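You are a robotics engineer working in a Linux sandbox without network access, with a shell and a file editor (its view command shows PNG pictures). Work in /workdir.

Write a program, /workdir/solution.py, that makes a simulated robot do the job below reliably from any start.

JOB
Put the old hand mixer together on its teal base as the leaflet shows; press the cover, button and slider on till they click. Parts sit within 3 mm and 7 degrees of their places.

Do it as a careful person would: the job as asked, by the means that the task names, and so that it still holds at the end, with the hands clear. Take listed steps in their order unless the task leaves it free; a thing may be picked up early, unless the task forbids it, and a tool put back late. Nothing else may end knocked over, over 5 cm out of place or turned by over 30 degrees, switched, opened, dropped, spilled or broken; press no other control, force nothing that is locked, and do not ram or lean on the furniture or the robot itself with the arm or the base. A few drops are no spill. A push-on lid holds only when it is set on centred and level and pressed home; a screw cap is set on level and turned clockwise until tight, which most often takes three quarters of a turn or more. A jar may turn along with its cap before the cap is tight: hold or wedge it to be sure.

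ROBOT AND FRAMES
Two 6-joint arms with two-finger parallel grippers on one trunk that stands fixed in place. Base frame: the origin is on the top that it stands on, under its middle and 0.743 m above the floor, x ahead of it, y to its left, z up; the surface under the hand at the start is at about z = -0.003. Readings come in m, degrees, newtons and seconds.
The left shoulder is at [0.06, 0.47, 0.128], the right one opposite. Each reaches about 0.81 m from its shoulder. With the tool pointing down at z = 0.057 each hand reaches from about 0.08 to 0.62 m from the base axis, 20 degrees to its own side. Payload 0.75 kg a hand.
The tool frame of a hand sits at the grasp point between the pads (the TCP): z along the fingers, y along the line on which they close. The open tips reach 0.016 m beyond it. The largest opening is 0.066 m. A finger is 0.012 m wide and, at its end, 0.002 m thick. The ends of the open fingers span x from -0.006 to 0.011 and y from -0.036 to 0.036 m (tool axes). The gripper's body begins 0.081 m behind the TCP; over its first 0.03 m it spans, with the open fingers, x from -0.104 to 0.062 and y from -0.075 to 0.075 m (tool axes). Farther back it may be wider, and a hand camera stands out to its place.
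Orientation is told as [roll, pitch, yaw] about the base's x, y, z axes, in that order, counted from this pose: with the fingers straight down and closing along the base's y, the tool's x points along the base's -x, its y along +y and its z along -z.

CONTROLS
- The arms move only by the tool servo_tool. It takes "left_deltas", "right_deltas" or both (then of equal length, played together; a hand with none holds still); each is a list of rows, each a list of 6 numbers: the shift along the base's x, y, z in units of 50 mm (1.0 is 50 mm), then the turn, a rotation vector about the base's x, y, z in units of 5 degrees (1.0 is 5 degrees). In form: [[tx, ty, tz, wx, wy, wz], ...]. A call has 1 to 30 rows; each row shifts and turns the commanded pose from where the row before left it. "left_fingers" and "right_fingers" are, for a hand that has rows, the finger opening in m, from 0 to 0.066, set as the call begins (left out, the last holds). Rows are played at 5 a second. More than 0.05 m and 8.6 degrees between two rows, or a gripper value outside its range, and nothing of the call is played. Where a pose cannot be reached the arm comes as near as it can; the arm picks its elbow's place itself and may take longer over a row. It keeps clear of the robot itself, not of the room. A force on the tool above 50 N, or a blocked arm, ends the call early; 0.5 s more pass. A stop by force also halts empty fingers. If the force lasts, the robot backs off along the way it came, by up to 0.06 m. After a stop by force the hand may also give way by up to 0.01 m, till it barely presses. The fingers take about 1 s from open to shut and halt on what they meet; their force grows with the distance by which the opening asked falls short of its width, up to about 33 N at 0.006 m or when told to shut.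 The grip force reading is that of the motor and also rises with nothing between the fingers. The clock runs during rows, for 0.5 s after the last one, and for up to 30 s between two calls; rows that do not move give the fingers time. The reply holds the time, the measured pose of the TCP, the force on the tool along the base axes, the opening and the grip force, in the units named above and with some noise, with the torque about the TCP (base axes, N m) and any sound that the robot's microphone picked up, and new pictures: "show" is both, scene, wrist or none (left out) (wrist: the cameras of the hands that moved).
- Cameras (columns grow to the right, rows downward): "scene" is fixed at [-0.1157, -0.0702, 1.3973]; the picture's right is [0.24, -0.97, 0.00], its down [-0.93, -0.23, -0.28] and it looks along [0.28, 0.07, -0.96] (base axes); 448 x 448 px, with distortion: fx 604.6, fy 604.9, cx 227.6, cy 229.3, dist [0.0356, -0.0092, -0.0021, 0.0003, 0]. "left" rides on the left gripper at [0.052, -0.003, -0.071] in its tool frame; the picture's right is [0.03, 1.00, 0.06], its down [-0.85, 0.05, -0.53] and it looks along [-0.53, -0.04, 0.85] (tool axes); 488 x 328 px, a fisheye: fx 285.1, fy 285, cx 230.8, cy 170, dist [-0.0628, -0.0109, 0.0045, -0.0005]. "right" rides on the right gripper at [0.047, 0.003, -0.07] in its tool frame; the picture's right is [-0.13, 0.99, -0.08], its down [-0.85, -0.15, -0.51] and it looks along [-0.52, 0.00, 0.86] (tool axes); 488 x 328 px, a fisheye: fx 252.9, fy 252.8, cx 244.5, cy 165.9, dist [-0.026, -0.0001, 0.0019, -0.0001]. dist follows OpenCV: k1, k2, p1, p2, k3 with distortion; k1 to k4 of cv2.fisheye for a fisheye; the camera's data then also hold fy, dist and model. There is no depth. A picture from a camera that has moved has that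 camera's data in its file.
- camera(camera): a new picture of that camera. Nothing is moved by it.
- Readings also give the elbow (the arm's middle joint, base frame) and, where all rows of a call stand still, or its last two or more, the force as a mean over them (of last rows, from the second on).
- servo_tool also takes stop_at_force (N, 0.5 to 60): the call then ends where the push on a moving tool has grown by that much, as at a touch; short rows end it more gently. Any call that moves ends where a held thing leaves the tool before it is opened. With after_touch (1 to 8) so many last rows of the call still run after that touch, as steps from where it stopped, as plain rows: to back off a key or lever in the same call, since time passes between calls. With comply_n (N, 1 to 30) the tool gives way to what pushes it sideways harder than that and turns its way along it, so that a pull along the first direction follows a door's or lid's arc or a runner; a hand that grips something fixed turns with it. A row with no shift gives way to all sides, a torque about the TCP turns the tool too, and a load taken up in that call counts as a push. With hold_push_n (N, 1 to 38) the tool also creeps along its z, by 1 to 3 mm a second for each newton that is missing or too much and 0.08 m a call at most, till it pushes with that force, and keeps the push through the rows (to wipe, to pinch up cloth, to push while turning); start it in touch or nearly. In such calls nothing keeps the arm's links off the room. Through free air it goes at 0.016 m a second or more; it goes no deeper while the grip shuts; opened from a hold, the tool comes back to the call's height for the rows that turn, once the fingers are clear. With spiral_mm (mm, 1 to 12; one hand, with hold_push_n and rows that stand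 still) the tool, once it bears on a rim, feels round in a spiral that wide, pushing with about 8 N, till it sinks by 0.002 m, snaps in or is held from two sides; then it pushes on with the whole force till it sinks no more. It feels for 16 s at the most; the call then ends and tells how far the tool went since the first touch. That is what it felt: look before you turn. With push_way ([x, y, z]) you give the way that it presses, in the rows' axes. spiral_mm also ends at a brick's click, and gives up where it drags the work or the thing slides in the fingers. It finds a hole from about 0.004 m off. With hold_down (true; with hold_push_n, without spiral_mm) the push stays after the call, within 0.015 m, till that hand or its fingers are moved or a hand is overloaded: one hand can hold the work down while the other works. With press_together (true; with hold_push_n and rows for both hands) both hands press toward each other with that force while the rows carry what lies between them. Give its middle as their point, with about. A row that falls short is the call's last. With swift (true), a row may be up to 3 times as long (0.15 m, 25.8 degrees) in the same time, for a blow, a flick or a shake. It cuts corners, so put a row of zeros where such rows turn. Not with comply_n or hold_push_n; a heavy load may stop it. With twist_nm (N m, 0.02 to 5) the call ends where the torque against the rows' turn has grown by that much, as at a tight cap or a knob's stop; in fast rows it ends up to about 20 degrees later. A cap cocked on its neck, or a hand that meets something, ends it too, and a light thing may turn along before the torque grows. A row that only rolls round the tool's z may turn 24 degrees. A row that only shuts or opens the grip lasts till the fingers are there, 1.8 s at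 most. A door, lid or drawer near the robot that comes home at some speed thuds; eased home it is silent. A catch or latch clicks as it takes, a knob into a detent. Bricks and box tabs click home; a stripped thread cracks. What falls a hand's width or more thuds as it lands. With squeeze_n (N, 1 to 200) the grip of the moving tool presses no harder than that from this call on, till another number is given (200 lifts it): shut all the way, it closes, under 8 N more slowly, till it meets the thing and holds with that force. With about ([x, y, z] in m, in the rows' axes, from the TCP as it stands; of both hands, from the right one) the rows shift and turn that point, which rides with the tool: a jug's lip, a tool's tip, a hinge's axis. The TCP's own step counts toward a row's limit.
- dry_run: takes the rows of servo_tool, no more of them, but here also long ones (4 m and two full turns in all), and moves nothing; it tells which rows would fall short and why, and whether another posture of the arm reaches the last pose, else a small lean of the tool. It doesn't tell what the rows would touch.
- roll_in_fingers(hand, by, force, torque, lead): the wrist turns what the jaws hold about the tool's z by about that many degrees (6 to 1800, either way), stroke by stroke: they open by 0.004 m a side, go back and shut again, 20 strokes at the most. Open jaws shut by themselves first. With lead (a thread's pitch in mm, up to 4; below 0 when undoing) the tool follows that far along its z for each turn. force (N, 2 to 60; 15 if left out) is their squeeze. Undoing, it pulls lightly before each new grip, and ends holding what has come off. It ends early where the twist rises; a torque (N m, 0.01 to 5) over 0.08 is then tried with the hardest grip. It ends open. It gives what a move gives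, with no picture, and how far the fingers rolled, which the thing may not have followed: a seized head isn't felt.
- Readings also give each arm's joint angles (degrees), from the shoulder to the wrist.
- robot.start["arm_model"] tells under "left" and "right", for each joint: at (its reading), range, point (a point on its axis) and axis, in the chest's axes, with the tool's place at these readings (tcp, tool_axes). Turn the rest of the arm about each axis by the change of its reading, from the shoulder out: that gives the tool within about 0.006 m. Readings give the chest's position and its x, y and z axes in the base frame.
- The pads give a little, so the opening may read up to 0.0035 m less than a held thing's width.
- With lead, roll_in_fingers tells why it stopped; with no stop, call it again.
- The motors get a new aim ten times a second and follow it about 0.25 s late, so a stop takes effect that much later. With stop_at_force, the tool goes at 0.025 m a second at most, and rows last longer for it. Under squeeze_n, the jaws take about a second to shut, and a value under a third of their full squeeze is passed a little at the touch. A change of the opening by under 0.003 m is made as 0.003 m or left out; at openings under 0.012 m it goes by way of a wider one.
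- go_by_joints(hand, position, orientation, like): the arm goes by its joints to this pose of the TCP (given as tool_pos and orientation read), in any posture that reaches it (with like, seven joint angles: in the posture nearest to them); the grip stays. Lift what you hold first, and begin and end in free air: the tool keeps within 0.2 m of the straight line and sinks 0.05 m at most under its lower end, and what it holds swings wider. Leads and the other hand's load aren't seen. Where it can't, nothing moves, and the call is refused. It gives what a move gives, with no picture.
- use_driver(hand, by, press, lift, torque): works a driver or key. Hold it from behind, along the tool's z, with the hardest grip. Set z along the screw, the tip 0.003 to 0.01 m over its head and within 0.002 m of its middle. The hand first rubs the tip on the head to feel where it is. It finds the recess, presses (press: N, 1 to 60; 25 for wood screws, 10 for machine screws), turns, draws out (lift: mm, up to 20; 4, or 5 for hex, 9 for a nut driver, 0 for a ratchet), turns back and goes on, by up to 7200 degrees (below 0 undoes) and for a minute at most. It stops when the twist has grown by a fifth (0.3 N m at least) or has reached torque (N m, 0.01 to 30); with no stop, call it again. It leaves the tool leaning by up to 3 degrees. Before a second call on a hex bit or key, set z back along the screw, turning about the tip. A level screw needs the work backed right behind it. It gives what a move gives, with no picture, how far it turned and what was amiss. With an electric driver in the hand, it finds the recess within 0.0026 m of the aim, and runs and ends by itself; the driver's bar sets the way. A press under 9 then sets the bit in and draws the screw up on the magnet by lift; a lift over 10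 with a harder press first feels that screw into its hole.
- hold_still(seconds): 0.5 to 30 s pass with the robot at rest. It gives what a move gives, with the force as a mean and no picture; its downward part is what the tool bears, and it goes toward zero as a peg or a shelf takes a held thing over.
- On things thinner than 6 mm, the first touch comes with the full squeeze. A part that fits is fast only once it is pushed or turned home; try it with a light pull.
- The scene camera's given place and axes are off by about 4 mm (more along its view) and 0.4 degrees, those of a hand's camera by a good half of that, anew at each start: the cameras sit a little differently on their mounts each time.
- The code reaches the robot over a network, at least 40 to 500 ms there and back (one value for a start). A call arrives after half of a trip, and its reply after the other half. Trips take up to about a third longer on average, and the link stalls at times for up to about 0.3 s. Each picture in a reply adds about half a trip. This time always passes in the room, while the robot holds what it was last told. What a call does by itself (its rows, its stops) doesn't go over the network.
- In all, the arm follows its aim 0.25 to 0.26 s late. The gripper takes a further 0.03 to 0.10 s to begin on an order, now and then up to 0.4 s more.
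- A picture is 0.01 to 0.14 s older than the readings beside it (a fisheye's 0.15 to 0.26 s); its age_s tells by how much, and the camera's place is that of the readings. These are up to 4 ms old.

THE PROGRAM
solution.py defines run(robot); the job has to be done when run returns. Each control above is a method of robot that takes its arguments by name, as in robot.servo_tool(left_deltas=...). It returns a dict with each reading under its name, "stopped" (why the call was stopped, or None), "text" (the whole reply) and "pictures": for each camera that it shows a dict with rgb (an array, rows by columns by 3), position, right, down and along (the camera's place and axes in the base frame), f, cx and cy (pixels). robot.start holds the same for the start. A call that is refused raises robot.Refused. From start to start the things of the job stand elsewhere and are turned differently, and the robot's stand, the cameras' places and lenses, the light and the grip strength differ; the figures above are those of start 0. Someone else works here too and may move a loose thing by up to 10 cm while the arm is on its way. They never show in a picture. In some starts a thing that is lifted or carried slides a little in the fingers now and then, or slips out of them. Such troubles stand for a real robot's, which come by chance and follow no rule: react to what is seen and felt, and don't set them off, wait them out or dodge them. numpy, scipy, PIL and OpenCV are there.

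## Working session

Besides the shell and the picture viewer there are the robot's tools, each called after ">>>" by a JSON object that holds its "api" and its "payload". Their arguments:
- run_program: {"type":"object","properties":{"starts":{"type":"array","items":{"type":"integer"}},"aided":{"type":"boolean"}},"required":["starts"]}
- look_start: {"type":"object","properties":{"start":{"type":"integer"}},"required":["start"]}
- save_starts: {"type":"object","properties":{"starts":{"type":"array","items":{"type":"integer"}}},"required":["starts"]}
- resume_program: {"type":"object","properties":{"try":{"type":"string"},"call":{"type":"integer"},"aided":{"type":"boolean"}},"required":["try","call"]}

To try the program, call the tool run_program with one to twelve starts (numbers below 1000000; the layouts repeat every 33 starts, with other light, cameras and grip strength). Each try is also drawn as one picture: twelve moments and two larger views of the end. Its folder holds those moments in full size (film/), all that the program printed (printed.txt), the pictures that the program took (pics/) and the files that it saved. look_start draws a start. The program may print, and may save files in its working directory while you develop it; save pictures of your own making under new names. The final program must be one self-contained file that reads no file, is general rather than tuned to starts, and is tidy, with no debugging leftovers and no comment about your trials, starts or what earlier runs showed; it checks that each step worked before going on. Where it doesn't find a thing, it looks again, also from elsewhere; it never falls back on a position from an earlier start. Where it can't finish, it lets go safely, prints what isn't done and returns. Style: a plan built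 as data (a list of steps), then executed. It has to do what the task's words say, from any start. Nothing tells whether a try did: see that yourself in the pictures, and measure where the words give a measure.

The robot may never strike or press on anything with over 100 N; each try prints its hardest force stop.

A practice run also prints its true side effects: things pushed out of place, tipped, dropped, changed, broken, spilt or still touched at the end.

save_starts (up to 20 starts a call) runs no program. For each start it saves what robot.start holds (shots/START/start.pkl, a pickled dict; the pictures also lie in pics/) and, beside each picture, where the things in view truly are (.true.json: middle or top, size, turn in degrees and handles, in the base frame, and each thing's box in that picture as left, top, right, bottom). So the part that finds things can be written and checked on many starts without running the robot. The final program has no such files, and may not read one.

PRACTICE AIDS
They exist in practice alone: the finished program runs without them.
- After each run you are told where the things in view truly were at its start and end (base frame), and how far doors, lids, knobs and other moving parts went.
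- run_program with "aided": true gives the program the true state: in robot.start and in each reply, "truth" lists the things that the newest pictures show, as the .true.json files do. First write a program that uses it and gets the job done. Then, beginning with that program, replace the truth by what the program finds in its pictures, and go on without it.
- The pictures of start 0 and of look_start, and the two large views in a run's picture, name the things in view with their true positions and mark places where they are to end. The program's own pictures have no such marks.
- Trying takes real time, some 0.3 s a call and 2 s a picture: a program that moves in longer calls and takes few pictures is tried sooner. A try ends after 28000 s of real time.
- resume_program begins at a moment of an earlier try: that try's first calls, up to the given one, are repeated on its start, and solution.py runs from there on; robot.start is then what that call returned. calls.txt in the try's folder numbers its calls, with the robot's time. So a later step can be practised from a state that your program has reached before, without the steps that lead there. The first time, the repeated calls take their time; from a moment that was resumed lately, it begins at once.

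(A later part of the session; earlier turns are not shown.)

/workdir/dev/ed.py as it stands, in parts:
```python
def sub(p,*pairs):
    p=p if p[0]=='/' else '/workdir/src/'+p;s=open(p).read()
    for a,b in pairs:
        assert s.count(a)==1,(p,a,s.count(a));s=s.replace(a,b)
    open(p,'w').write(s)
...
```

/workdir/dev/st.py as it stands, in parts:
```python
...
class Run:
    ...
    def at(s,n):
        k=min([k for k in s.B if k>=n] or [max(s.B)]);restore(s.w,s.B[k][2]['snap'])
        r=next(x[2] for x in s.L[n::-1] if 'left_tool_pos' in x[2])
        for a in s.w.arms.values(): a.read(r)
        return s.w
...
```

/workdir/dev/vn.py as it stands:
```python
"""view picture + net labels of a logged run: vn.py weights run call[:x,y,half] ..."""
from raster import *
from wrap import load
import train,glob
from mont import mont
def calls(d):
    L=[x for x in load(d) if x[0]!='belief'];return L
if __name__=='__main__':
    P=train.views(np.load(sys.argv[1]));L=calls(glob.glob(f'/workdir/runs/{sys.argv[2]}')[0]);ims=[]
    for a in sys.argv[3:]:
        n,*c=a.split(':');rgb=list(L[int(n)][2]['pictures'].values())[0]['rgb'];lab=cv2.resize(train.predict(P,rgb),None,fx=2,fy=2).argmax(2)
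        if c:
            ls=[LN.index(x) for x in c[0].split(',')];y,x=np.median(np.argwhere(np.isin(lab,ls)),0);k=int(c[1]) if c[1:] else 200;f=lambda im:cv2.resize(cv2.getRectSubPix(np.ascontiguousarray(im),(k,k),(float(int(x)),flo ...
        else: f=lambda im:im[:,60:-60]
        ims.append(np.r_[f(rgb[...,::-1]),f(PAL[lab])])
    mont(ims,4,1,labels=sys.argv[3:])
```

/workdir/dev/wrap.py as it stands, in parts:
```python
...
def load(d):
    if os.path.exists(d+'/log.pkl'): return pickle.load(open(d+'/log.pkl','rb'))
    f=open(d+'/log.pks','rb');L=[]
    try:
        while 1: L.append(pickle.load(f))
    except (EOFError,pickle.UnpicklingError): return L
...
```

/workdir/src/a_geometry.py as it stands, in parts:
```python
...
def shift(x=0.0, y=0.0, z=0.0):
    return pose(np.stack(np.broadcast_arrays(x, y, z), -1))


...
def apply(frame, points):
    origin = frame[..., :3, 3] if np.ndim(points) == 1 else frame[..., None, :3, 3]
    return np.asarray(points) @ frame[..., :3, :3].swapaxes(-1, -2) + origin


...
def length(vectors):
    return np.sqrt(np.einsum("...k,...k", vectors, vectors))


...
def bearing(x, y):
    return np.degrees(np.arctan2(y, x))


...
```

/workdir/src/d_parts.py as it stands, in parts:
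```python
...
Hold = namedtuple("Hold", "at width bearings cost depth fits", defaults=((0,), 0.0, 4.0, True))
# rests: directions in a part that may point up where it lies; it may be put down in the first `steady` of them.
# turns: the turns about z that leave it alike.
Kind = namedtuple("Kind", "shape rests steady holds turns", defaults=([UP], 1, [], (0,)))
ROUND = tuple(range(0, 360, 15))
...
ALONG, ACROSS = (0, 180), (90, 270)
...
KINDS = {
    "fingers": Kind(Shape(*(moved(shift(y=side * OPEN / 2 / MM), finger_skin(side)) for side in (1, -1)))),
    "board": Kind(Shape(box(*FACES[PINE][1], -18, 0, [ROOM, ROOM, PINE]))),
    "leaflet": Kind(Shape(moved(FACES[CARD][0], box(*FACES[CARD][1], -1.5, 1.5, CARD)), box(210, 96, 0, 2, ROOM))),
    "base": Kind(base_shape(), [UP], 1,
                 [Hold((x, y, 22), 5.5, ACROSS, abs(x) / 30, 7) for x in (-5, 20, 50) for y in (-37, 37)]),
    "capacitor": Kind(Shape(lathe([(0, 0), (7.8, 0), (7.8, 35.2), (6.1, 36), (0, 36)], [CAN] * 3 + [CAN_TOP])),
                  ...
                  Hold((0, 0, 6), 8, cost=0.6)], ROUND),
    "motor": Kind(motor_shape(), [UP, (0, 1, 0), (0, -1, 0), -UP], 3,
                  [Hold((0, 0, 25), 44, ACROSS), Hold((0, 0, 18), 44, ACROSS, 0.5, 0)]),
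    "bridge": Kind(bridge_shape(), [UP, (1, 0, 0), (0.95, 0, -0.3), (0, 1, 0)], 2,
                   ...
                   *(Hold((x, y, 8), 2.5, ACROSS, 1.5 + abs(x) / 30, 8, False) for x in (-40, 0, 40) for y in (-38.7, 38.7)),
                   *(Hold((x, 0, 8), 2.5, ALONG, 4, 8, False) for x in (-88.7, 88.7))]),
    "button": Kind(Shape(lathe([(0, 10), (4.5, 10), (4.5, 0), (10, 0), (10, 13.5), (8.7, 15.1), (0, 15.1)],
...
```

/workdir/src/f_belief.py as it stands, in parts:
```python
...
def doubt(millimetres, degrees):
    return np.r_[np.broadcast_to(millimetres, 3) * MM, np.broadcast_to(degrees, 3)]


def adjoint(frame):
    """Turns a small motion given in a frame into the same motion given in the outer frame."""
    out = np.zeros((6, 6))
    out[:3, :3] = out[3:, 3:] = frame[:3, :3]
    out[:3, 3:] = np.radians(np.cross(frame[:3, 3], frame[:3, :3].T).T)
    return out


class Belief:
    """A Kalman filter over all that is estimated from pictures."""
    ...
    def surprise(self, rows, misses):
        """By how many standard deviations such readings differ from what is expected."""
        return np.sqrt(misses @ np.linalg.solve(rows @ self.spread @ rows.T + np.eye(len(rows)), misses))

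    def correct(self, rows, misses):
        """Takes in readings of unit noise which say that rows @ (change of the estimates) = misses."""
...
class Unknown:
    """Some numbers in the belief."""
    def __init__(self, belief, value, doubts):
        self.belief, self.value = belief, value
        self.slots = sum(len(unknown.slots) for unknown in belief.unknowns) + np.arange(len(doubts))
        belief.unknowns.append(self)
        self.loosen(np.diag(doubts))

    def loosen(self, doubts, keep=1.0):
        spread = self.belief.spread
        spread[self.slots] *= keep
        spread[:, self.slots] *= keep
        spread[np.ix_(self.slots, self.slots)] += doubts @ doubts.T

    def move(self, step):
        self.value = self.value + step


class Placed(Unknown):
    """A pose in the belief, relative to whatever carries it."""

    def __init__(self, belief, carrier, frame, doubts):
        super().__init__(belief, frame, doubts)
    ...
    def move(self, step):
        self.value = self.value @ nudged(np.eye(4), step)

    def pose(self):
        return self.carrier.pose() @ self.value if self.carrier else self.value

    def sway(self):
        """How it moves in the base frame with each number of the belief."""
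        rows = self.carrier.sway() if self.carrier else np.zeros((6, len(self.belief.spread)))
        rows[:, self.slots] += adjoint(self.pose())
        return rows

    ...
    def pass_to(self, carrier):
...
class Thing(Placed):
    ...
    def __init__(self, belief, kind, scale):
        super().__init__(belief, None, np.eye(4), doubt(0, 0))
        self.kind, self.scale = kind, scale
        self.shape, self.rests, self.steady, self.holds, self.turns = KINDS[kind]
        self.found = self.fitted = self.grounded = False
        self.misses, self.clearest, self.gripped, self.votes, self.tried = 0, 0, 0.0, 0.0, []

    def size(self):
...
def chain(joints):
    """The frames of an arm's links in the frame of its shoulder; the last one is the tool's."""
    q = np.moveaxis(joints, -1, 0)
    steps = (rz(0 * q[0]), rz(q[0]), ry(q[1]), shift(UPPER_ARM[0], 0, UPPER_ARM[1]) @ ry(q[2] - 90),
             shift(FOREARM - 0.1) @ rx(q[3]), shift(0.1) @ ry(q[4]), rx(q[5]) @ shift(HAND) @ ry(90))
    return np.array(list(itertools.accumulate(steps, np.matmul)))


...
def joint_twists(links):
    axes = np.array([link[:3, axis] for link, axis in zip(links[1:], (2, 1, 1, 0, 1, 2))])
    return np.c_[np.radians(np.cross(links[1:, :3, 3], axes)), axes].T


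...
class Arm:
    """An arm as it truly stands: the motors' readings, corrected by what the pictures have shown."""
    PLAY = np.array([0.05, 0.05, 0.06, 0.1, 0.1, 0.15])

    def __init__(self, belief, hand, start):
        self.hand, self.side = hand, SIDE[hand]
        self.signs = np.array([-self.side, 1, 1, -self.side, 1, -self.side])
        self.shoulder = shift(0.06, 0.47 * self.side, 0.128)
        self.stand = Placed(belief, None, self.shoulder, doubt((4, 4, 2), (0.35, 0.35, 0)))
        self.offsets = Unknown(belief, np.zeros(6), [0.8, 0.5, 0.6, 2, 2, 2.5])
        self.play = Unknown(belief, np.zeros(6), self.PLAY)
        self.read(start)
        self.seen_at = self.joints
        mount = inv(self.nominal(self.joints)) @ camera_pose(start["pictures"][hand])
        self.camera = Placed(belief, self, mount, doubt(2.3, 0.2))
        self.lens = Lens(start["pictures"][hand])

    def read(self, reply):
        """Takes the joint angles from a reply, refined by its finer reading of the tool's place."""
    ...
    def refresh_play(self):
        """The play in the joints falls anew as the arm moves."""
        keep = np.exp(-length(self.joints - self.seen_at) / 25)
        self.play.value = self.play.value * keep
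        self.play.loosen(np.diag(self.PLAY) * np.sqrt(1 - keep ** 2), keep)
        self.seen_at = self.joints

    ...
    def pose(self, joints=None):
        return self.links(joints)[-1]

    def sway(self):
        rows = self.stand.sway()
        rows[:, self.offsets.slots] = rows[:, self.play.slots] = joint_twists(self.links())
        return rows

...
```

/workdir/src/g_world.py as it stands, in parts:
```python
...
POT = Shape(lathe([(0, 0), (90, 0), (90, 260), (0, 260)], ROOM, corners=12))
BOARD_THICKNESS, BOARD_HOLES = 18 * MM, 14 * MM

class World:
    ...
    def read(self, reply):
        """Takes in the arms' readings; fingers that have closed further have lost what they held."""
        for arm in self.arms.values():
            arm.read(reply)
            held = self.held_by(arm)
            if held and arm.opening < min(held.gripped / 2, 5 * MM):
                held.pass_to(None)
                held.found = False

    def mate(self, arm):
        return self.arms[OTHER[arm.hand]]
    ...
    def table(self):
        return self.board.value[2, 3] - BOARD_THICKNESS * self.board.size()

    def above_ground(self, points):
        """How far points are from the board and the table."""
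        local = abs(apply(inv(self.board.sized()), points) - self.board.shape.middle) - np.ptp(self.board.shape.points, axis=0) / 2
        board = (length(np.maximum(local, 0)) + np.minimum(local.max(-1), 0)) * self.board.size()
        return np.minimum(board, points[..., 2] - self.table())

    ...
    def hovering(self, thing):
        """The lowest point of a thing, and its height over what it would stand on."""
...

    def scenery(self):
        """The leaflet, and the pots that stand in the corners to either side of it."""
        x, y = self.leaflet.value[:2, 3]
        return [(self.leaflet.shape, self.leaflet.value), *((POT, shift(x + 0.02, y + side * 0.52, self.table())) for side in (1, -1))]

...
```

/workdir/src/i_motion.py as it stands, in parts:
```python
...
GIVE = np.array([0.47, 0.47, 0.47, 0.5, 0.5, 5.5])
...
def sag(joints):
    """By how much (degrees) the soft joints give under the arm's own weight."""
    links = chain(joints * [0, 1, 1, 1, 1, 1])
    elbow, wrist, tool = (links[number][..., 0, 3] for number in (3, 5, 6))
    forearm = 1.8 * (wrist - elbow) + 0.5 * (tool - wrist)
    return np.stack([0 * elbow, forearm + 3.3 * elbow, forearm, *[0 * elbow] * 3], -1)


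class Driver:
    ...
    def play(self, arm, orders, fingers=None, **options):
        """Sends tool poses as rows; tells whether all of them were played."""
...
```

```bash
cd /workdir && cat dev/wrap.py dev/ed.py dev/tr.sh dev/st.py dev/mv.py dev/lag.py solution.py
```

```text
"""dev: runs the program with logging; the truth (if any) only goes to the trace"""
from aid import *
import m_plan,traceback,functools
from m_plan import *
cv2.setNumThreads(1)
class Log:
    def __init__(s,robot):
        s.robot=robot;s.start=robot.start;s.Refused=robot.Refused;s.f=open('log.pks','wb');s.t=open('trace.txt','w',1);s.n=0;s.tag='';s.truth=[];pickle.dump(('start',{},robot.start,None),s.f)
    def say(s,*a): print(f'#{s.n}',*a,file=s.t)
    def __getattr__(s,name):
        def f(**k):
            s.n+=1
            try: r=getattr(s.robot,name)(**k)
            except s.Refused as e: s.say('REFUSED',name,str(e)[:200]);pickle.dump((s.tag,dict(k,call=name),{'refused':str(e),'text':''},None),s.f);raise
            pickle.dump((s.tag,dict(k,call=name),r,None),s.f);s.f.flush();s.truth=r.get('truth',[])
            odd=[l for l in r['text'].split('\n') if not l.startswith(('t:','left_','right_','chest','left joints','right joints','stops so far'))]
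            if odd and name=='servo_tool': s.say('  >',' | '.join(odd)[:300])
            return {k:v for k,v in r.items() if k!='truth'}
        return f
def load(d):
    if os.path.exists(d+'/log.pkl'): return pickle.load(open(d+'/log.pkl','rb'))
    f=open(d+'/log.pks','rb');L=[]
    try:
        while 1: L.append(pickle.load(f))
    except (EOFError,pickle.UnpicklingError): return L
FLAGS='found fitted grounded misses clearest gripped votes'.split()
def snapshot(w):
    C=[None,w.base,*w.arms.values()]
    return pickle.dumps((w.belief.spread,[u.value for u in w.belief.unknowns],[(C.index(p.carrier),[getattr(p,f) for f in FLAGS]) for p in(*w.parts,w.board,w.leaflet)],[(a.joints,a.opening,a.seen_at) for a in w.arms.values()]))
def restore(w,s):
    C=[None,w.base,*w.arms.values()];w.belief.spread,vals,P,A=pickle.loads(s)
    for u,v in zip(w.belief.unknowns,vals): u.value=v
    for p,(c,fl) in zip((*w.parts,w.board,w.leaflet),P): p.carrier=C[c];p.__dict__.update(zip(FLAGS,fl))
    for a,x in zip(w.arms.values(),A): a.joints,a.opening,a.seen_at=x
    return w
def instrument(A,r):
    w=A.world;cur={}
    def err(p):
        t=tof(p,r.truth);return None if not t else((apply(p.sized(),mid(p.kind))-t['centre'])/MM,t)
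    def state(p):
        e,b=err(p),err(w.base);st=cur.get('step');out=f'{p.kind[:4]} tilt {angle(p.pose()[:3,2],UP):.0f}'
        if e: out+=f"/{e[1]['tilt']} err {e[0]-(b[0] if b and p is not w.base else 0)}"+('' if p.turns is ROUND else f" y{(bearing(*p.pose()[:2,0])-e[1]['yaw']+90)%(360/len(p.turns))-90:.0f}")
        if st and st.skill=='fit' and st.kind==p.kind:
            o=apply(inv(A.seat(st)),p.pose()[:3,3])/MM
            if length(o[:2])<15: out+=f' seat {o} {p.turn_between(A.seat(st),p.pose()):.1f}'
        return out
    def hook(o,name,before=None,after=None):
        g=getattr(o,name)
        def f(*a,**k):
            if before: before(*a,**k)
            try: x=g(*a,**k)
            except Trouble as e:
                if not hasattr(e,'told'): e.told=1;r.say('TROUBLE',name,e)
                raise
            if after: after(x,*a,**k)
            return x
        setattr(o,name,f)
    def begin(st): cur['step']=st;r.tag=st.skill+' '+st.kind;r.say('==',r.tag,f'cpu {time.process_time():.0f}')
    def surveyed(x,st): r.say('scale',round(w.base.size(),3),*[f'{p.kind[:4]}{err(p)[0] if err(p) else ""}' if p.found else 'NO '+p.kind for p in(w.board,w.leaflet,*w.parts) if not p.found or p.kind in('board','leaflet','base')])
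    for n in('survey','place','fit','press'): hook(A,n,begin,surveyed if n=='survey' else None)
    def looked(fits,a,d=None):
        p=cur.get('p');f=fits.get(p);b=fits.get(w.base)
        r.say('  look',a.hand[0],f'{f.count}/{f.support:.2f}' if f else '-',f'b{b.count}/{b.support:.2f}' if b else '-',state(p) if p else '',*[f'MISS{q.misses}:{q.kind}' for q in w.parts if q.misses>cur.get(q,0)])
        for q in w.parts: cur[q]=q.misses
        pickle.dump(('belief',{},{'text':'','snap':cur['snap'],'n':r.n,'doubted':d and w.parts.index(d)},[(q.kind,q.found,q.pose(),isinstance(q.carrier,Arm)) for q in w.parts]),r.f)
    hook(A,'look',lambda *a:cur.update(snap=snapshot(w)),looked)
    hook(A,'inspect',lambda p:(cur.update(p=p),r.say(' inspect',p.kind,p.middle()/MM)))
    hook(A,'take',lambda p,l:r.say(' take',l.arm.hand,l.grasp.hold[:2],'lean',round(angle(l.start[:3,2],-UP)),round(angle(l.end[:3,2],-UP)),'swap' if l.hands_over else ''),lambda x,p,l:r.say('  open',round((l.arm.opening-l.grasp.width)/MM,1)))
    hook(A,'lower',lambda a,p,*x:(cur.update(p=p),r.say(' lower')))
    for n in('put_down','let_go','free_hands'): hook(A,n,lambda *a,n=n:r.say(' '+n))
    def glided(x,a,T,speed=.3,**k):
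        if speed<=.1: r.say('  glide lag',step_between(T@TIP,a.pose()@TIP)[:3]/MM)
    hook(A.driver,'glide',None,glided)
    hook(A.driver,'press',lambda a,m:cur.update(press=apply(a.pose(),TIP[:3,3])),lambda x,a,m:(cur.pop('press'),r.say('  pressed',m,x)))
    hook(A.driver,'play',None,lambda x,a,*y,**k:'press' in cur and r.say('   push',(apply(a.pose(),TIP[:3,3])-cur['press'])/MM,A.driver.reply[a.hand+'_force']))
def run(robot,plan=PLAN):
    r=Log(robot)
    try:
        A=Assembler(r);instrument(A,r);left=A.carry_out(plan);print('left',len(left),'calls',r.n,'cpu',round(time.process_time()));r.say('END left',len(left))
    except Exception: print(traceback.format_exc()[-500:]);r.say('CRASH',traceback.format_exc())
    return A
def sub(p,*pairs):
    p=p if p[0]=='/' else '/workdir/src/'+p;s=open(p).read()
    for a,b in pairs:
        assert s.count(a)==1,(p,a,s.count(a));s=s.replace(a,b)
    open(p,'w').write(s)
def between(p,a,b,new):
    """replaces from the start of a up to (not including) b; b None = end of file"""
    p=p if p[0]=='/' else '/workdir/src/'+p;s=open(p).read();assert s.count(a)==1,(a,s.count(a));i=s.index(a);j=len(s) if b is None else s.index(b,i+1);open(p,'w').write(s[:i]+new+s[j:])
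#!/bin/bash
# tr.sh run from to [pattern to drop]
awk -v a=$2 -v b=$3 '{n=substr($1,2)+0} n>=a&&n<=b' /workdir/runs/*$1/trace.txt | grep -v "${4:-zzz}" | sed -E 's/ +/ /g;s/\[ /[/g;s/ \]/]/g;s/ tilt / t/;s/ err / e/;s/ seat / s/;s/look //' | cut -c1-${W:-130} | head -${H:-45}
"""state of a logged run at a call"""
from vn import *
from wrap import *
import glob
class Run:
    def __init__(s,name):
        s.d=glob.glob(f'/workdir/runs/*{name}')[0];A=load(s.d);s.L=[x for x in A if x[0]!='belief'];s.B={x[2]['n']:x for x in A if x[0]=='belief'};s.w=World(s.L[0][2])
    def at(s,n):
        k=min([k for k in s.B if k>=n] or [max(s.B)]);restore(s.w,s.B[k][2]['snap'])
        r=next(x[2] for x in s.L[n::-1] if 'left_tool_pos' in x[2])
        for a in s.w.arms.values(): a.read(r)
        return s.w
    def truth(s,n,name): return next(t for x in s.L[n::-1] for t in x[2].get('truth',[]) if name in t['name'])
    def pic(s,n): (h,p),=s.L[n][2]['pictures'].items();return s.w.arms[h],p['rgb']
def edges(w,a,rgb):
    lab=fish(w.bodies(inv(a.camera.pose()))[:sum(p.found for p in w.parts)],a.lens)[0];im=rgb[...,::-1].copy();e=(lab!=np.roll(lab,1,0))|(lab!=np.roll(lab,1,1));im[e]=im[e]//3+(170,0,170);return im
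if __name__=='__main__':
    from t16 import net
    N=net(sys.argv[1]);ims=[];R=None;labs=[]
    for x in sys.argv[2:]:
        if '_' in x: R=Run(x);continue
        n=min(k for k in R.B if k>=int(x));w=R.at(n);a,rgb=R.pic(n);c=N(rgb);d=R.B[n][2]['doubted'];F=Sight(w,a,c).take_in(None if d is None else w.parts[d]);labs.append(n)
        print(n,*[f'{p.kind[:4]} {f.count}/{f.support:.2f}' for p,f in F.items()],*[f'MISS {p.kind}' for p in w.parts if p.misses and p.found])
        ims.append(np.r_[edges(w,a,rgb),PAL[cv2.resize(c.transpose(1,2,0),None,fx=2,fy=2).argmax(2)]][:,40:-40])
    mont(ims,4 if len(ims)>3 else 3,.85 if len(ims)>3 else 1.1,labels=labs)
"""servo calls of a run: mv.py run from to"""
from vn import *
L=calls(glob.glob(f'/workdir/runs/*{sys.argv[1]}')[0])
for n in range(int(sys.argv[2]),int(sys.argv[3])+1):
    _,k,r,_=L[n]
    if k['call']=='camera' or 'refused' in r: continue
    h=k.get('hand') or ('left' if 'left_deltas' in k else 'right');D=np.array(k.get(h+'_deltas',[[0]*6]))
    print(n,k['call'][:2],h[0],len(D),D.sum(0)[:3]*50,'at',np.array(r[h+'_tool_pos'])*1000,'q',np.delete(r[h+'_joint angles'],2),'F',np.round(r[h+'_force']).astype(int),round(r[h+'_opening']*1000,1))
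"""extracts orders and measured joints of all servo calls -> run/lag.pkl"""
from st import *
def extract(name):
    R=Run(name);w=R.w;O={};out=[]
    for n,(tag,k,r,_) in enumerate(R.L[1:],1):
        if 'left_tool_pos' not in r: continue
        h=k.get('hand') or('left' if 'left_deltas' in k else 'right');a=w.arms[h];q0=a.joints;a.read(r)
        if k['call']=='go_by_joints': O[h]=pose(k['position'],Rotation.from_euler('xyz',k['orientation'],True).as_matrix()@DOWN[:3,:3].T);continue
        if h not in O: continue
        P=[O[h]]
        for d in k[h+'_deltas']: P.append(nudged(P[-1],np.array(d)*ROW))
        O[h]=P[-1]
        if r['stopped'] or 'out of reach' in r['text']: O.pop(h);continue
        b=R.B[min([m for m in R.B if m>=n] or[max(R.B)])][3];held=[x[0] for x in b if x[3]] if a.opening<.06 else []
        out.append(dict(n=n,h=h,tag=tag,q0=q0,q=a.joints,c=joints_for(inv(a.shoulder)@np.array(P)),F=np.r_[r[h+'_force'],r[h+'_torque']],held=held[0] if held else '',t=r['t']))
    return out
if __name__=='__main__':
    for name in sys.argv[1:]: pickle.dump(extract(name),open(glob.glob(f'/workdir/runs/*{name}')[0]+'/lag.pkl','wb'))
import sys; sys.path.insert(0,'/workdir/dev')
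from wrap import run
```

```bash
cd /workdir/dev && ls ../runs/*/lag.pkl && cat > kf1.py <<'E'
"""offline test of a Kalman filter for the leads"""
import sys,glob,pickle;sys.path.insert(0,'/workdir/src')
from i_motion import *
np.set_printoptions(precision=2,suppress=True,linewidth=150)
D=[pickle.load(open(f,'rb')) for f in sorted(glob.glob('/workdir/runs/%s*/lag.pkl'%(sys.argv[1] if len(sys.argv)>1 else '02')))]
for R in D:
    for d in R:
        L=chain(d['q']);d['J']=adjoint(pose(-L[-1,:3,3]))@joint_twists(L);d['Jt']=adjoint(pose(-apply(L[-1],np.array([0,0,.03]))))@joint_twists(L);d['s']=d['c']+sag(d['c']);d['Ji']=inv(d['J'])
def go(p,show=False):
    mm,deg,jn,drift,driftw,fd,fdrift=np.exp(p);ll=0;res=[];W=[]
    for R in D:
      for h in HANDS:
        B=Belief(13);o=Unknown(B,np.zeros(6),np.full(6,.25));f=Unknown(B,np.array([.33,.52,.42,.28,.15,.33]),np.full(6,fd));w=Unknown(B,np.zeros(1),[1e-3]);held=''
        for d in R:
            if d['h']!=h: continue
            if d['held']!=held:
                if held in('motor','cover','base'): W.append((held,round(w.value[0],1)))
                held=d['held'];w.value=np.zeros(1);w.loosen(np.diag([2. if held in('motor','cover','base') else 1e-3]),0)
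            give=-GIVE*np.degrees(d['J'][2]);q=d['q0'].copy();sense=np.zeros(6)
            for c in d['s'][1:]:
                c=c+o.value+give*w.value;n=np.clip(q,c-abs(f.value),c+abs(f.value));sense=np.where(abs(n-q)>1e-6,np.sign(n-q),sense);q=n
            far=min(length(d['q']-d['q0'])/50,1)**.5
            o.loosen(np.diag([drift]*3+[driftw]*3)*far);f.loosen(np.eye(6)*fdrift*far)
            miss=d['q']-q
            if not sense.any(): continue
            N=d['Ji']*doubt(mm,deg);N=N@N.T+np.diag(np.where(sense!=0,jn,1)**2);Wh=inv(np.linalg.cholesky(N))
            rows=Wh@np.c_[np.eye(6),-np.diag(sense),give];m=Wh@miss;s=B.surprise(rows,m)
            small=len(d['c'])<6 and length(d['q']-d['q0'])<3
            if small:
                res.append(d['Jt'][:3]@miss/MM);ll+=-5.5*np.log(1+s*s/5)-.5*np.linalg.slogdet(rows@B.spread@rows.T+np.eye(6))[1]+np.linalg.slogdet(Wh)[1]
            k=1/max(1,s/3);B.correct(rows*k,m*k)
        if show: print(h,o.value,f.value)
    res=np.array(res)
    if show: print(len(res),'lat',np.percentile(length(res[:,:2]),[25,50,75,90]),'z',np.percentile(abs(res[:,2]),[25,50,75,90]),W)
    return -ll/len(res)
p=np.log([.4,.2,.06,.08,.1,.1,.02]);print(go(p,1))
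from scipy.optimize import minimize
r=minimize(go,p,method='Powell',options=dict(maxfev=90,xtol=.3));print(np.exp(r.x).round(3).tolist(),go(r.x,1))
E
time python3 kf1.py 2>&1 | cut -c1-300 | tail -22
```

```text
../runs/020_start132/lag.pkl
../runs/020_start134/lag.pkl
../runs/020_start144/lag.pkl
../runs/020_start145/lag.pkl
left [ 0.05 -0.   -0.13  0.09  0.05  0.08] [0.3  0.57 0.53 0.31 0.06 0.28]
right [ 0.   -0.03 -0.01  0.15  0.18 -0.17] [0.37 0.63 0.42 0.17 0.09 0.32]
left [-0.42  0.12 -0.39  0.09  0.02 -1.07] [0.34 0.62 0.28 0.2  0.08 0.32]
right [-0.05 -0.16  0.11 -0.38 -0.07 -0.37] [0.33 0.59 0.47 0.19 0.17 0.33]
left [-0.04 -0.02  0.16  0.13 -0.14  0.39] [0.31 0.43 0.44 0.16 0.15 0.38]
right [ 0.04 -0.23  0.14 -0.19 -0.39  0.6 ] [0.32 0.47 0.38 0.22 0.15 0.28]
left [-0.1   0.13 -0.28 -0.09  0.1  -0.3 ] [ 0.33  0.58  0.31  0.28 -0.09  0.36]
right [ 0.03  0.38 -1.18 -0.02  0.91 -0.21] [0.42 0.97 0.47 0.23 0.1  0.3 ]
1031 lat [0.44 0.76 1.25 1.89] z [0.33 0.8  1.69 3.46] [('motor', np.float64(-0.1)), ('motor', np.float64(0.6)), ('motor', np.float64(0.5)), ('base', np.float64(-0.1)), ('motor', np.float64(0.4)), ('motor', np.float64(0.7)), ('base', np.float64(-0.1)), ('motor', np.float64(1.1)), ('motor', np.float6
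-3.1301982134131707
left [ 0.01  0.02 -0.19  0.13  0.17  0.15] [0.28 0.59 0.54 0.28 0.09 0.27]
right [ 0.06 -0.08 -0.02  0.17  0.2  -0.24] [0.36 0.57 0.36 0.15 0.15 0.3 ]
left [-0.62  0.1  -0.25  0.52  0.01 -1.44] [0.38 0.56 0.21 0.39 0.09 0.31]
right [-0.05 -0.12 -0.14 -0.39  0.24 -0.43] [0.31 0.63 0.42 0.17 0.16 0.26]
left [-0.18 -0.    0.18  0.33 -0.15  0.18] [0.27 0.43 0.42 0.17 0.18 0.33]
right [ 0.08 -0.27  0.16 -0.08 -0.54  0.72] [0.32 0.41 0.43 0.3  0.17 0.21]
left [-0.12  0.05 -0.27 -0.08  0.08 -0.34] [ 0.33  0.52  0.26  0.33 -0.12  0.37]
right [ 0.07 -0.21 -1.03  0.05  5.   -0.15] [ 0.39  1.    0.48  0.17 -4.84  0.29]
1024 lat [0.39 0.76 1.23 1.94] z [0.26 0.65 1.41 2.52] [('motor', np.float64(0.8)), ('motor', np.float64(0.5)), ('motor', np.float64(0.3)), ('base', np.float64(-0.2)), ('motor', np.float64(0.2)), ('motor', np.float64(0.6)), ('base', np.float64(-0.1)), ('motor', np.float64(0.9)), ('motor', np.float64
[0.409, 0.08, 0.087, 0.319, 0.398, 3.726, 0.049] -4.171290852176974
real	0m47.227s
user	0m39.527s
sys	0m0.106s
```

```bash
cd /workdir/dev && cat > kf2.py <<'E'
exec(open('kf1.py').read().split('def go')[0])
f=np.array([.33,.55,.42,.22,.13,.31]);import collections
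for i,R in enumerate(D):
    A=collections.defaultdict(list)
    for d in R:
        q=d['q0'].copy()
        for c in d['s'][1:]: q=np.clip(q,c-f,c+f)
        if length(d['q']-d['q0'])>3: A[d['h'],d['held'] if d['held'] in('motor','cover','base') else ''].append(np.r_[d['q']-q,-GIVE*np.degrees(d['J'][2])])
    for k,v in sorted(A.items()):
        if k[1]: m=np.median(v,0);print(i,k,len(v),m[:6]-np.median(A[k[0],''],0)[:6],'give',m[7:9])
E
python3 kf2.py
```

```text
0 ('left', 'motor') 15 [ 0.02  0.57  0.06  0.28 -0.17  0.1 ] give [0.19 0.12]
0 ('right', 'base') 2 [ 0.03  0.15  0.11 -0.04 -0.03  0.33] give [0.23 0.13]
0 ('right', 'motor') 11 [-0.01  0.11  0.32  0.14 -0.24  0.02] give [0.24 0.14]
1 ('left', 'base') 2 [ 0.08 -0.24  0.35 -0.11  0.04  0.31] give [0.21 0.13]
1 ('left', 'cover') 6 [-0.21 -0.03 -0.55  0.43 -0.26 -0.77] give [0.25 0.17]
1 ('left', 'motor') 22 [ 0.05  0.52  0.34  0.1  -0.42  0.29] give [0.19 0.12]
1 ('right', 'cover') 26 [-0.    0.09  0.29 -0.09 -0.47 -0.01] give [0.16 0.08]
1 ('right', 'motor') 16 [ 0.    0.04  0.14 -0.01  0.11  0.01] give [0.24 0.15]
2 ('left', 'base') 3 [ 0.02 -0.27  0.25 -0.04  0.19 -0.11] give [0.23 0.13]
2 ('left', 'motor') 5 [ 0.05  0.32  0.13 -0.04  0.07 -0.1 ] give [0.22 0.13]
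3 ('left', 'motor') 16 [ 0.    0.32  0.32  0.55 -0.26 -0.21] give [0.22 0.13]
3 ('right', 'base') 3 [ 0.01  0.29  0.21  0.03 -0.09  0.06] give [0.22 0.13]
3 ('right', 'motor') 14 [ 0.02  0.63 -0.27 -0.06  0.54 -0.06] give [0.25 0.14]
```

```bash
cd /workdir/dev && cp -r ../src ../src_020 && cat > /tmp/e1.py <<'E'
import sys;sys.path.insert(0,'/workdir/dev')
from ed import *
sub('d_parts.py',
('''# turns: the turns about z that leave it alike.
Kind = namedtuple("Kind", "shape rests steady holds turns", defaults=([UP], 1, [], (0,)))''',
'''# turns: the turns about z that leave it alike; weight: about what it weighs (N), if that is enough to bend an arm.
Kind = namedtuple("Kind", "shape rests steady holds turns weight", defaults=([UP], 1, [], (0,), 0.0))'''),
('''for x in (-5, 20, 50) for y in (-37, 37)]),''','''for x in (-5, 20, 50) for y in (-37, 37)], weight=0.6),'''),
('''[UP, (0, 1, 0), (0, -1, 0), -UP], 3,
                  [Hold((0, 0, 25), 44, ACROSS), Hold((0, 0, 18), 44, ACROSS, 0.5, 0)]),''',
'''[UP, (0, 1, 0), (0, -1, 0)], 3,
                  [Hold((0, 0, 25), 44, ACROSS), Hold((0, 0, 18), 44, ACROSS, 0.5, 0)], weight=1.8),'''),
('''for x in (-88.7, 88.7))]),''','''for x in (-88.7, 88.7))], weight=0.8),'''))
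sub('f_belief.py',
('''        self.shape, self.rests, self.steady, self.holds, self.turns = KINDS[kind]
        self.found = self.fitted = self.grounded = False
        self.misses, self.clearest, self.gripped, self.votes, self.tried = 0, 0, 0.0, 0.0, []
''','''        self.shape, self.rests, self.steady, self.holds, self.turns, self.weight = KINDS[kind]
        self.found = self.fitted = self.grounded = False
        self.misses, self.clearest, self.gripped, self.votes = 0, 0, 0.0, 0.0
        self.tried, self.hints = [], []
'''),
('''    def move(self, step):
        self.value = self.value + step
''','''    def move(self, step):
        self.value = self.value + step

    def fade(self, keep):
        """Lets a share of the numbers fall anew, round zero."""
        self.value = self.value * keep
        self.loosen(np.diag(self.doubts) * np.sqrt(1 - keep ** 2), keep)
'''),
('''        self.belief, self.value = belief, value
''','''        self.belief, self.value, self.doubts = belief, value, doubts
'''),
('''    PLAY = np.array([0.05, 0.05, 0.06, 0.1, 0.1, 0.15])
''',''),
('np.zeros(6), self.PLAY)','np.zeros(6), [0.05, 0.05, 0.06, 0.1, 0.1, 0.15])'),
('''        keep = np.exp(-length(self.joints - self.seen_at) / 25)
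        self.play.value = self.play.value * keep
        self.play.loosen(np.diag(self.PLAY) * np.sqrt(1 - keep ** 2), keep)
''','''        self.play.fade(np.exp(-length(self.joints - self.seen_at) / 25))
'''))
sub('g_world.py',
('''                held.pass_to(None)
                held.found = False
''','''                held.pass_to(None)
                held.value = shift(z=-self.hovering(held)[1]) @ held.value
                held.found = False
'''),
('''        """How far points are from the board and the table."""''','''        """How far points are from the board, the table and the walls at its sides."""'''),
('''        return np.minimum(board, points[..., 2] - self.table())''',
'''        walls = WALLS - abs((points - self.leaflet.value[:3, 3]) @ self.leaflet.value[:3, 0])
        return np.minimum(np.minimum(board, walls), points[..., 2] - self.table())'''),
('BOARD_THICKNESS, BOARD_HOLES = 18 * MM, 14 * MM','BOARD_THICKNESS, BOARD_HOLES, WALLS = 18 * MM, 14 * MM, 0.585'),
('''    def scenery(self):''','''    def vagueness(self, thing):
        """How unsure it is where the foot of a thing is over the base."""
        rows = (adjoint(pose(-thing.pose()[:3, 3])) @ (thing.sway() - self.base.sway()))[:2]
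        return np.sqrt(np.linalg.eigvalsh(rows @ self.belief.spread @ rows.T)[-1])

    def scenery(self):'''))
E
python3 /tmp/e1.py && cat > /tmp/w.py <<'E'
import sys;sys.path.insert(0,'/workdir/dev')
from st import *
for n in('020_start132','020_start134','020_start144','020_start145'):
    R=Run(n);w=R.at(100);t=next(t for x in R.L for t in x[2].get('truth',[]) if 'leaflet' in t['name']);print(w.leaflet.value[:3,3]/MM,round(bearing(*w.leaflet.value[:2,0]),1),t['centre'],t['yaw'])
E
python3 /tmp/w.py; grep -h "==" ../runs/020_start134/trace.txt | head -30 | tr '\n' ';'
```

```text
[609.7  78.8  -5.3] -86.7 [0.605, 0.063, 0.13] -86.0
[598.8  97.9  -9.5] -84.4 [0.598, 0.097, 0.125] -83.0
[585.4   4.6  -6.3] -91.9 [0.58, 0.006, 0.129] -91.0
[594.5 -36.1  -4.1] -89.8 [0.596, -0.036, 0.132] -90.0
#0 == survey table cpu 0;#38 == place base cpu 8;#67 == fit capacitor cpu 11;#103 == fit switch cpu 17;#179 == fit gear cpu 24;#208 == fit gear cpu 30;#384 == fit motor cpu 41;#421 == fit motor cpu 43;#460 == fit motor cpu 46;#496 == fit motor cpu 48;#699 == fit motor cpu 60;#717 == fit motor cpu 61;#765 == fit bridge cpu 66;#812 == fit spring cpu 70;#860 == fit plunger cpu 75;#1009 == fit cover cpu 99;#1040 == fit cover cpu 103;#1074 == fit cover cpu 106;#1104 == fit cover cpu 110;#1135 == fit cover cpu 113;#1174 == fit cover cpu 116;
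```

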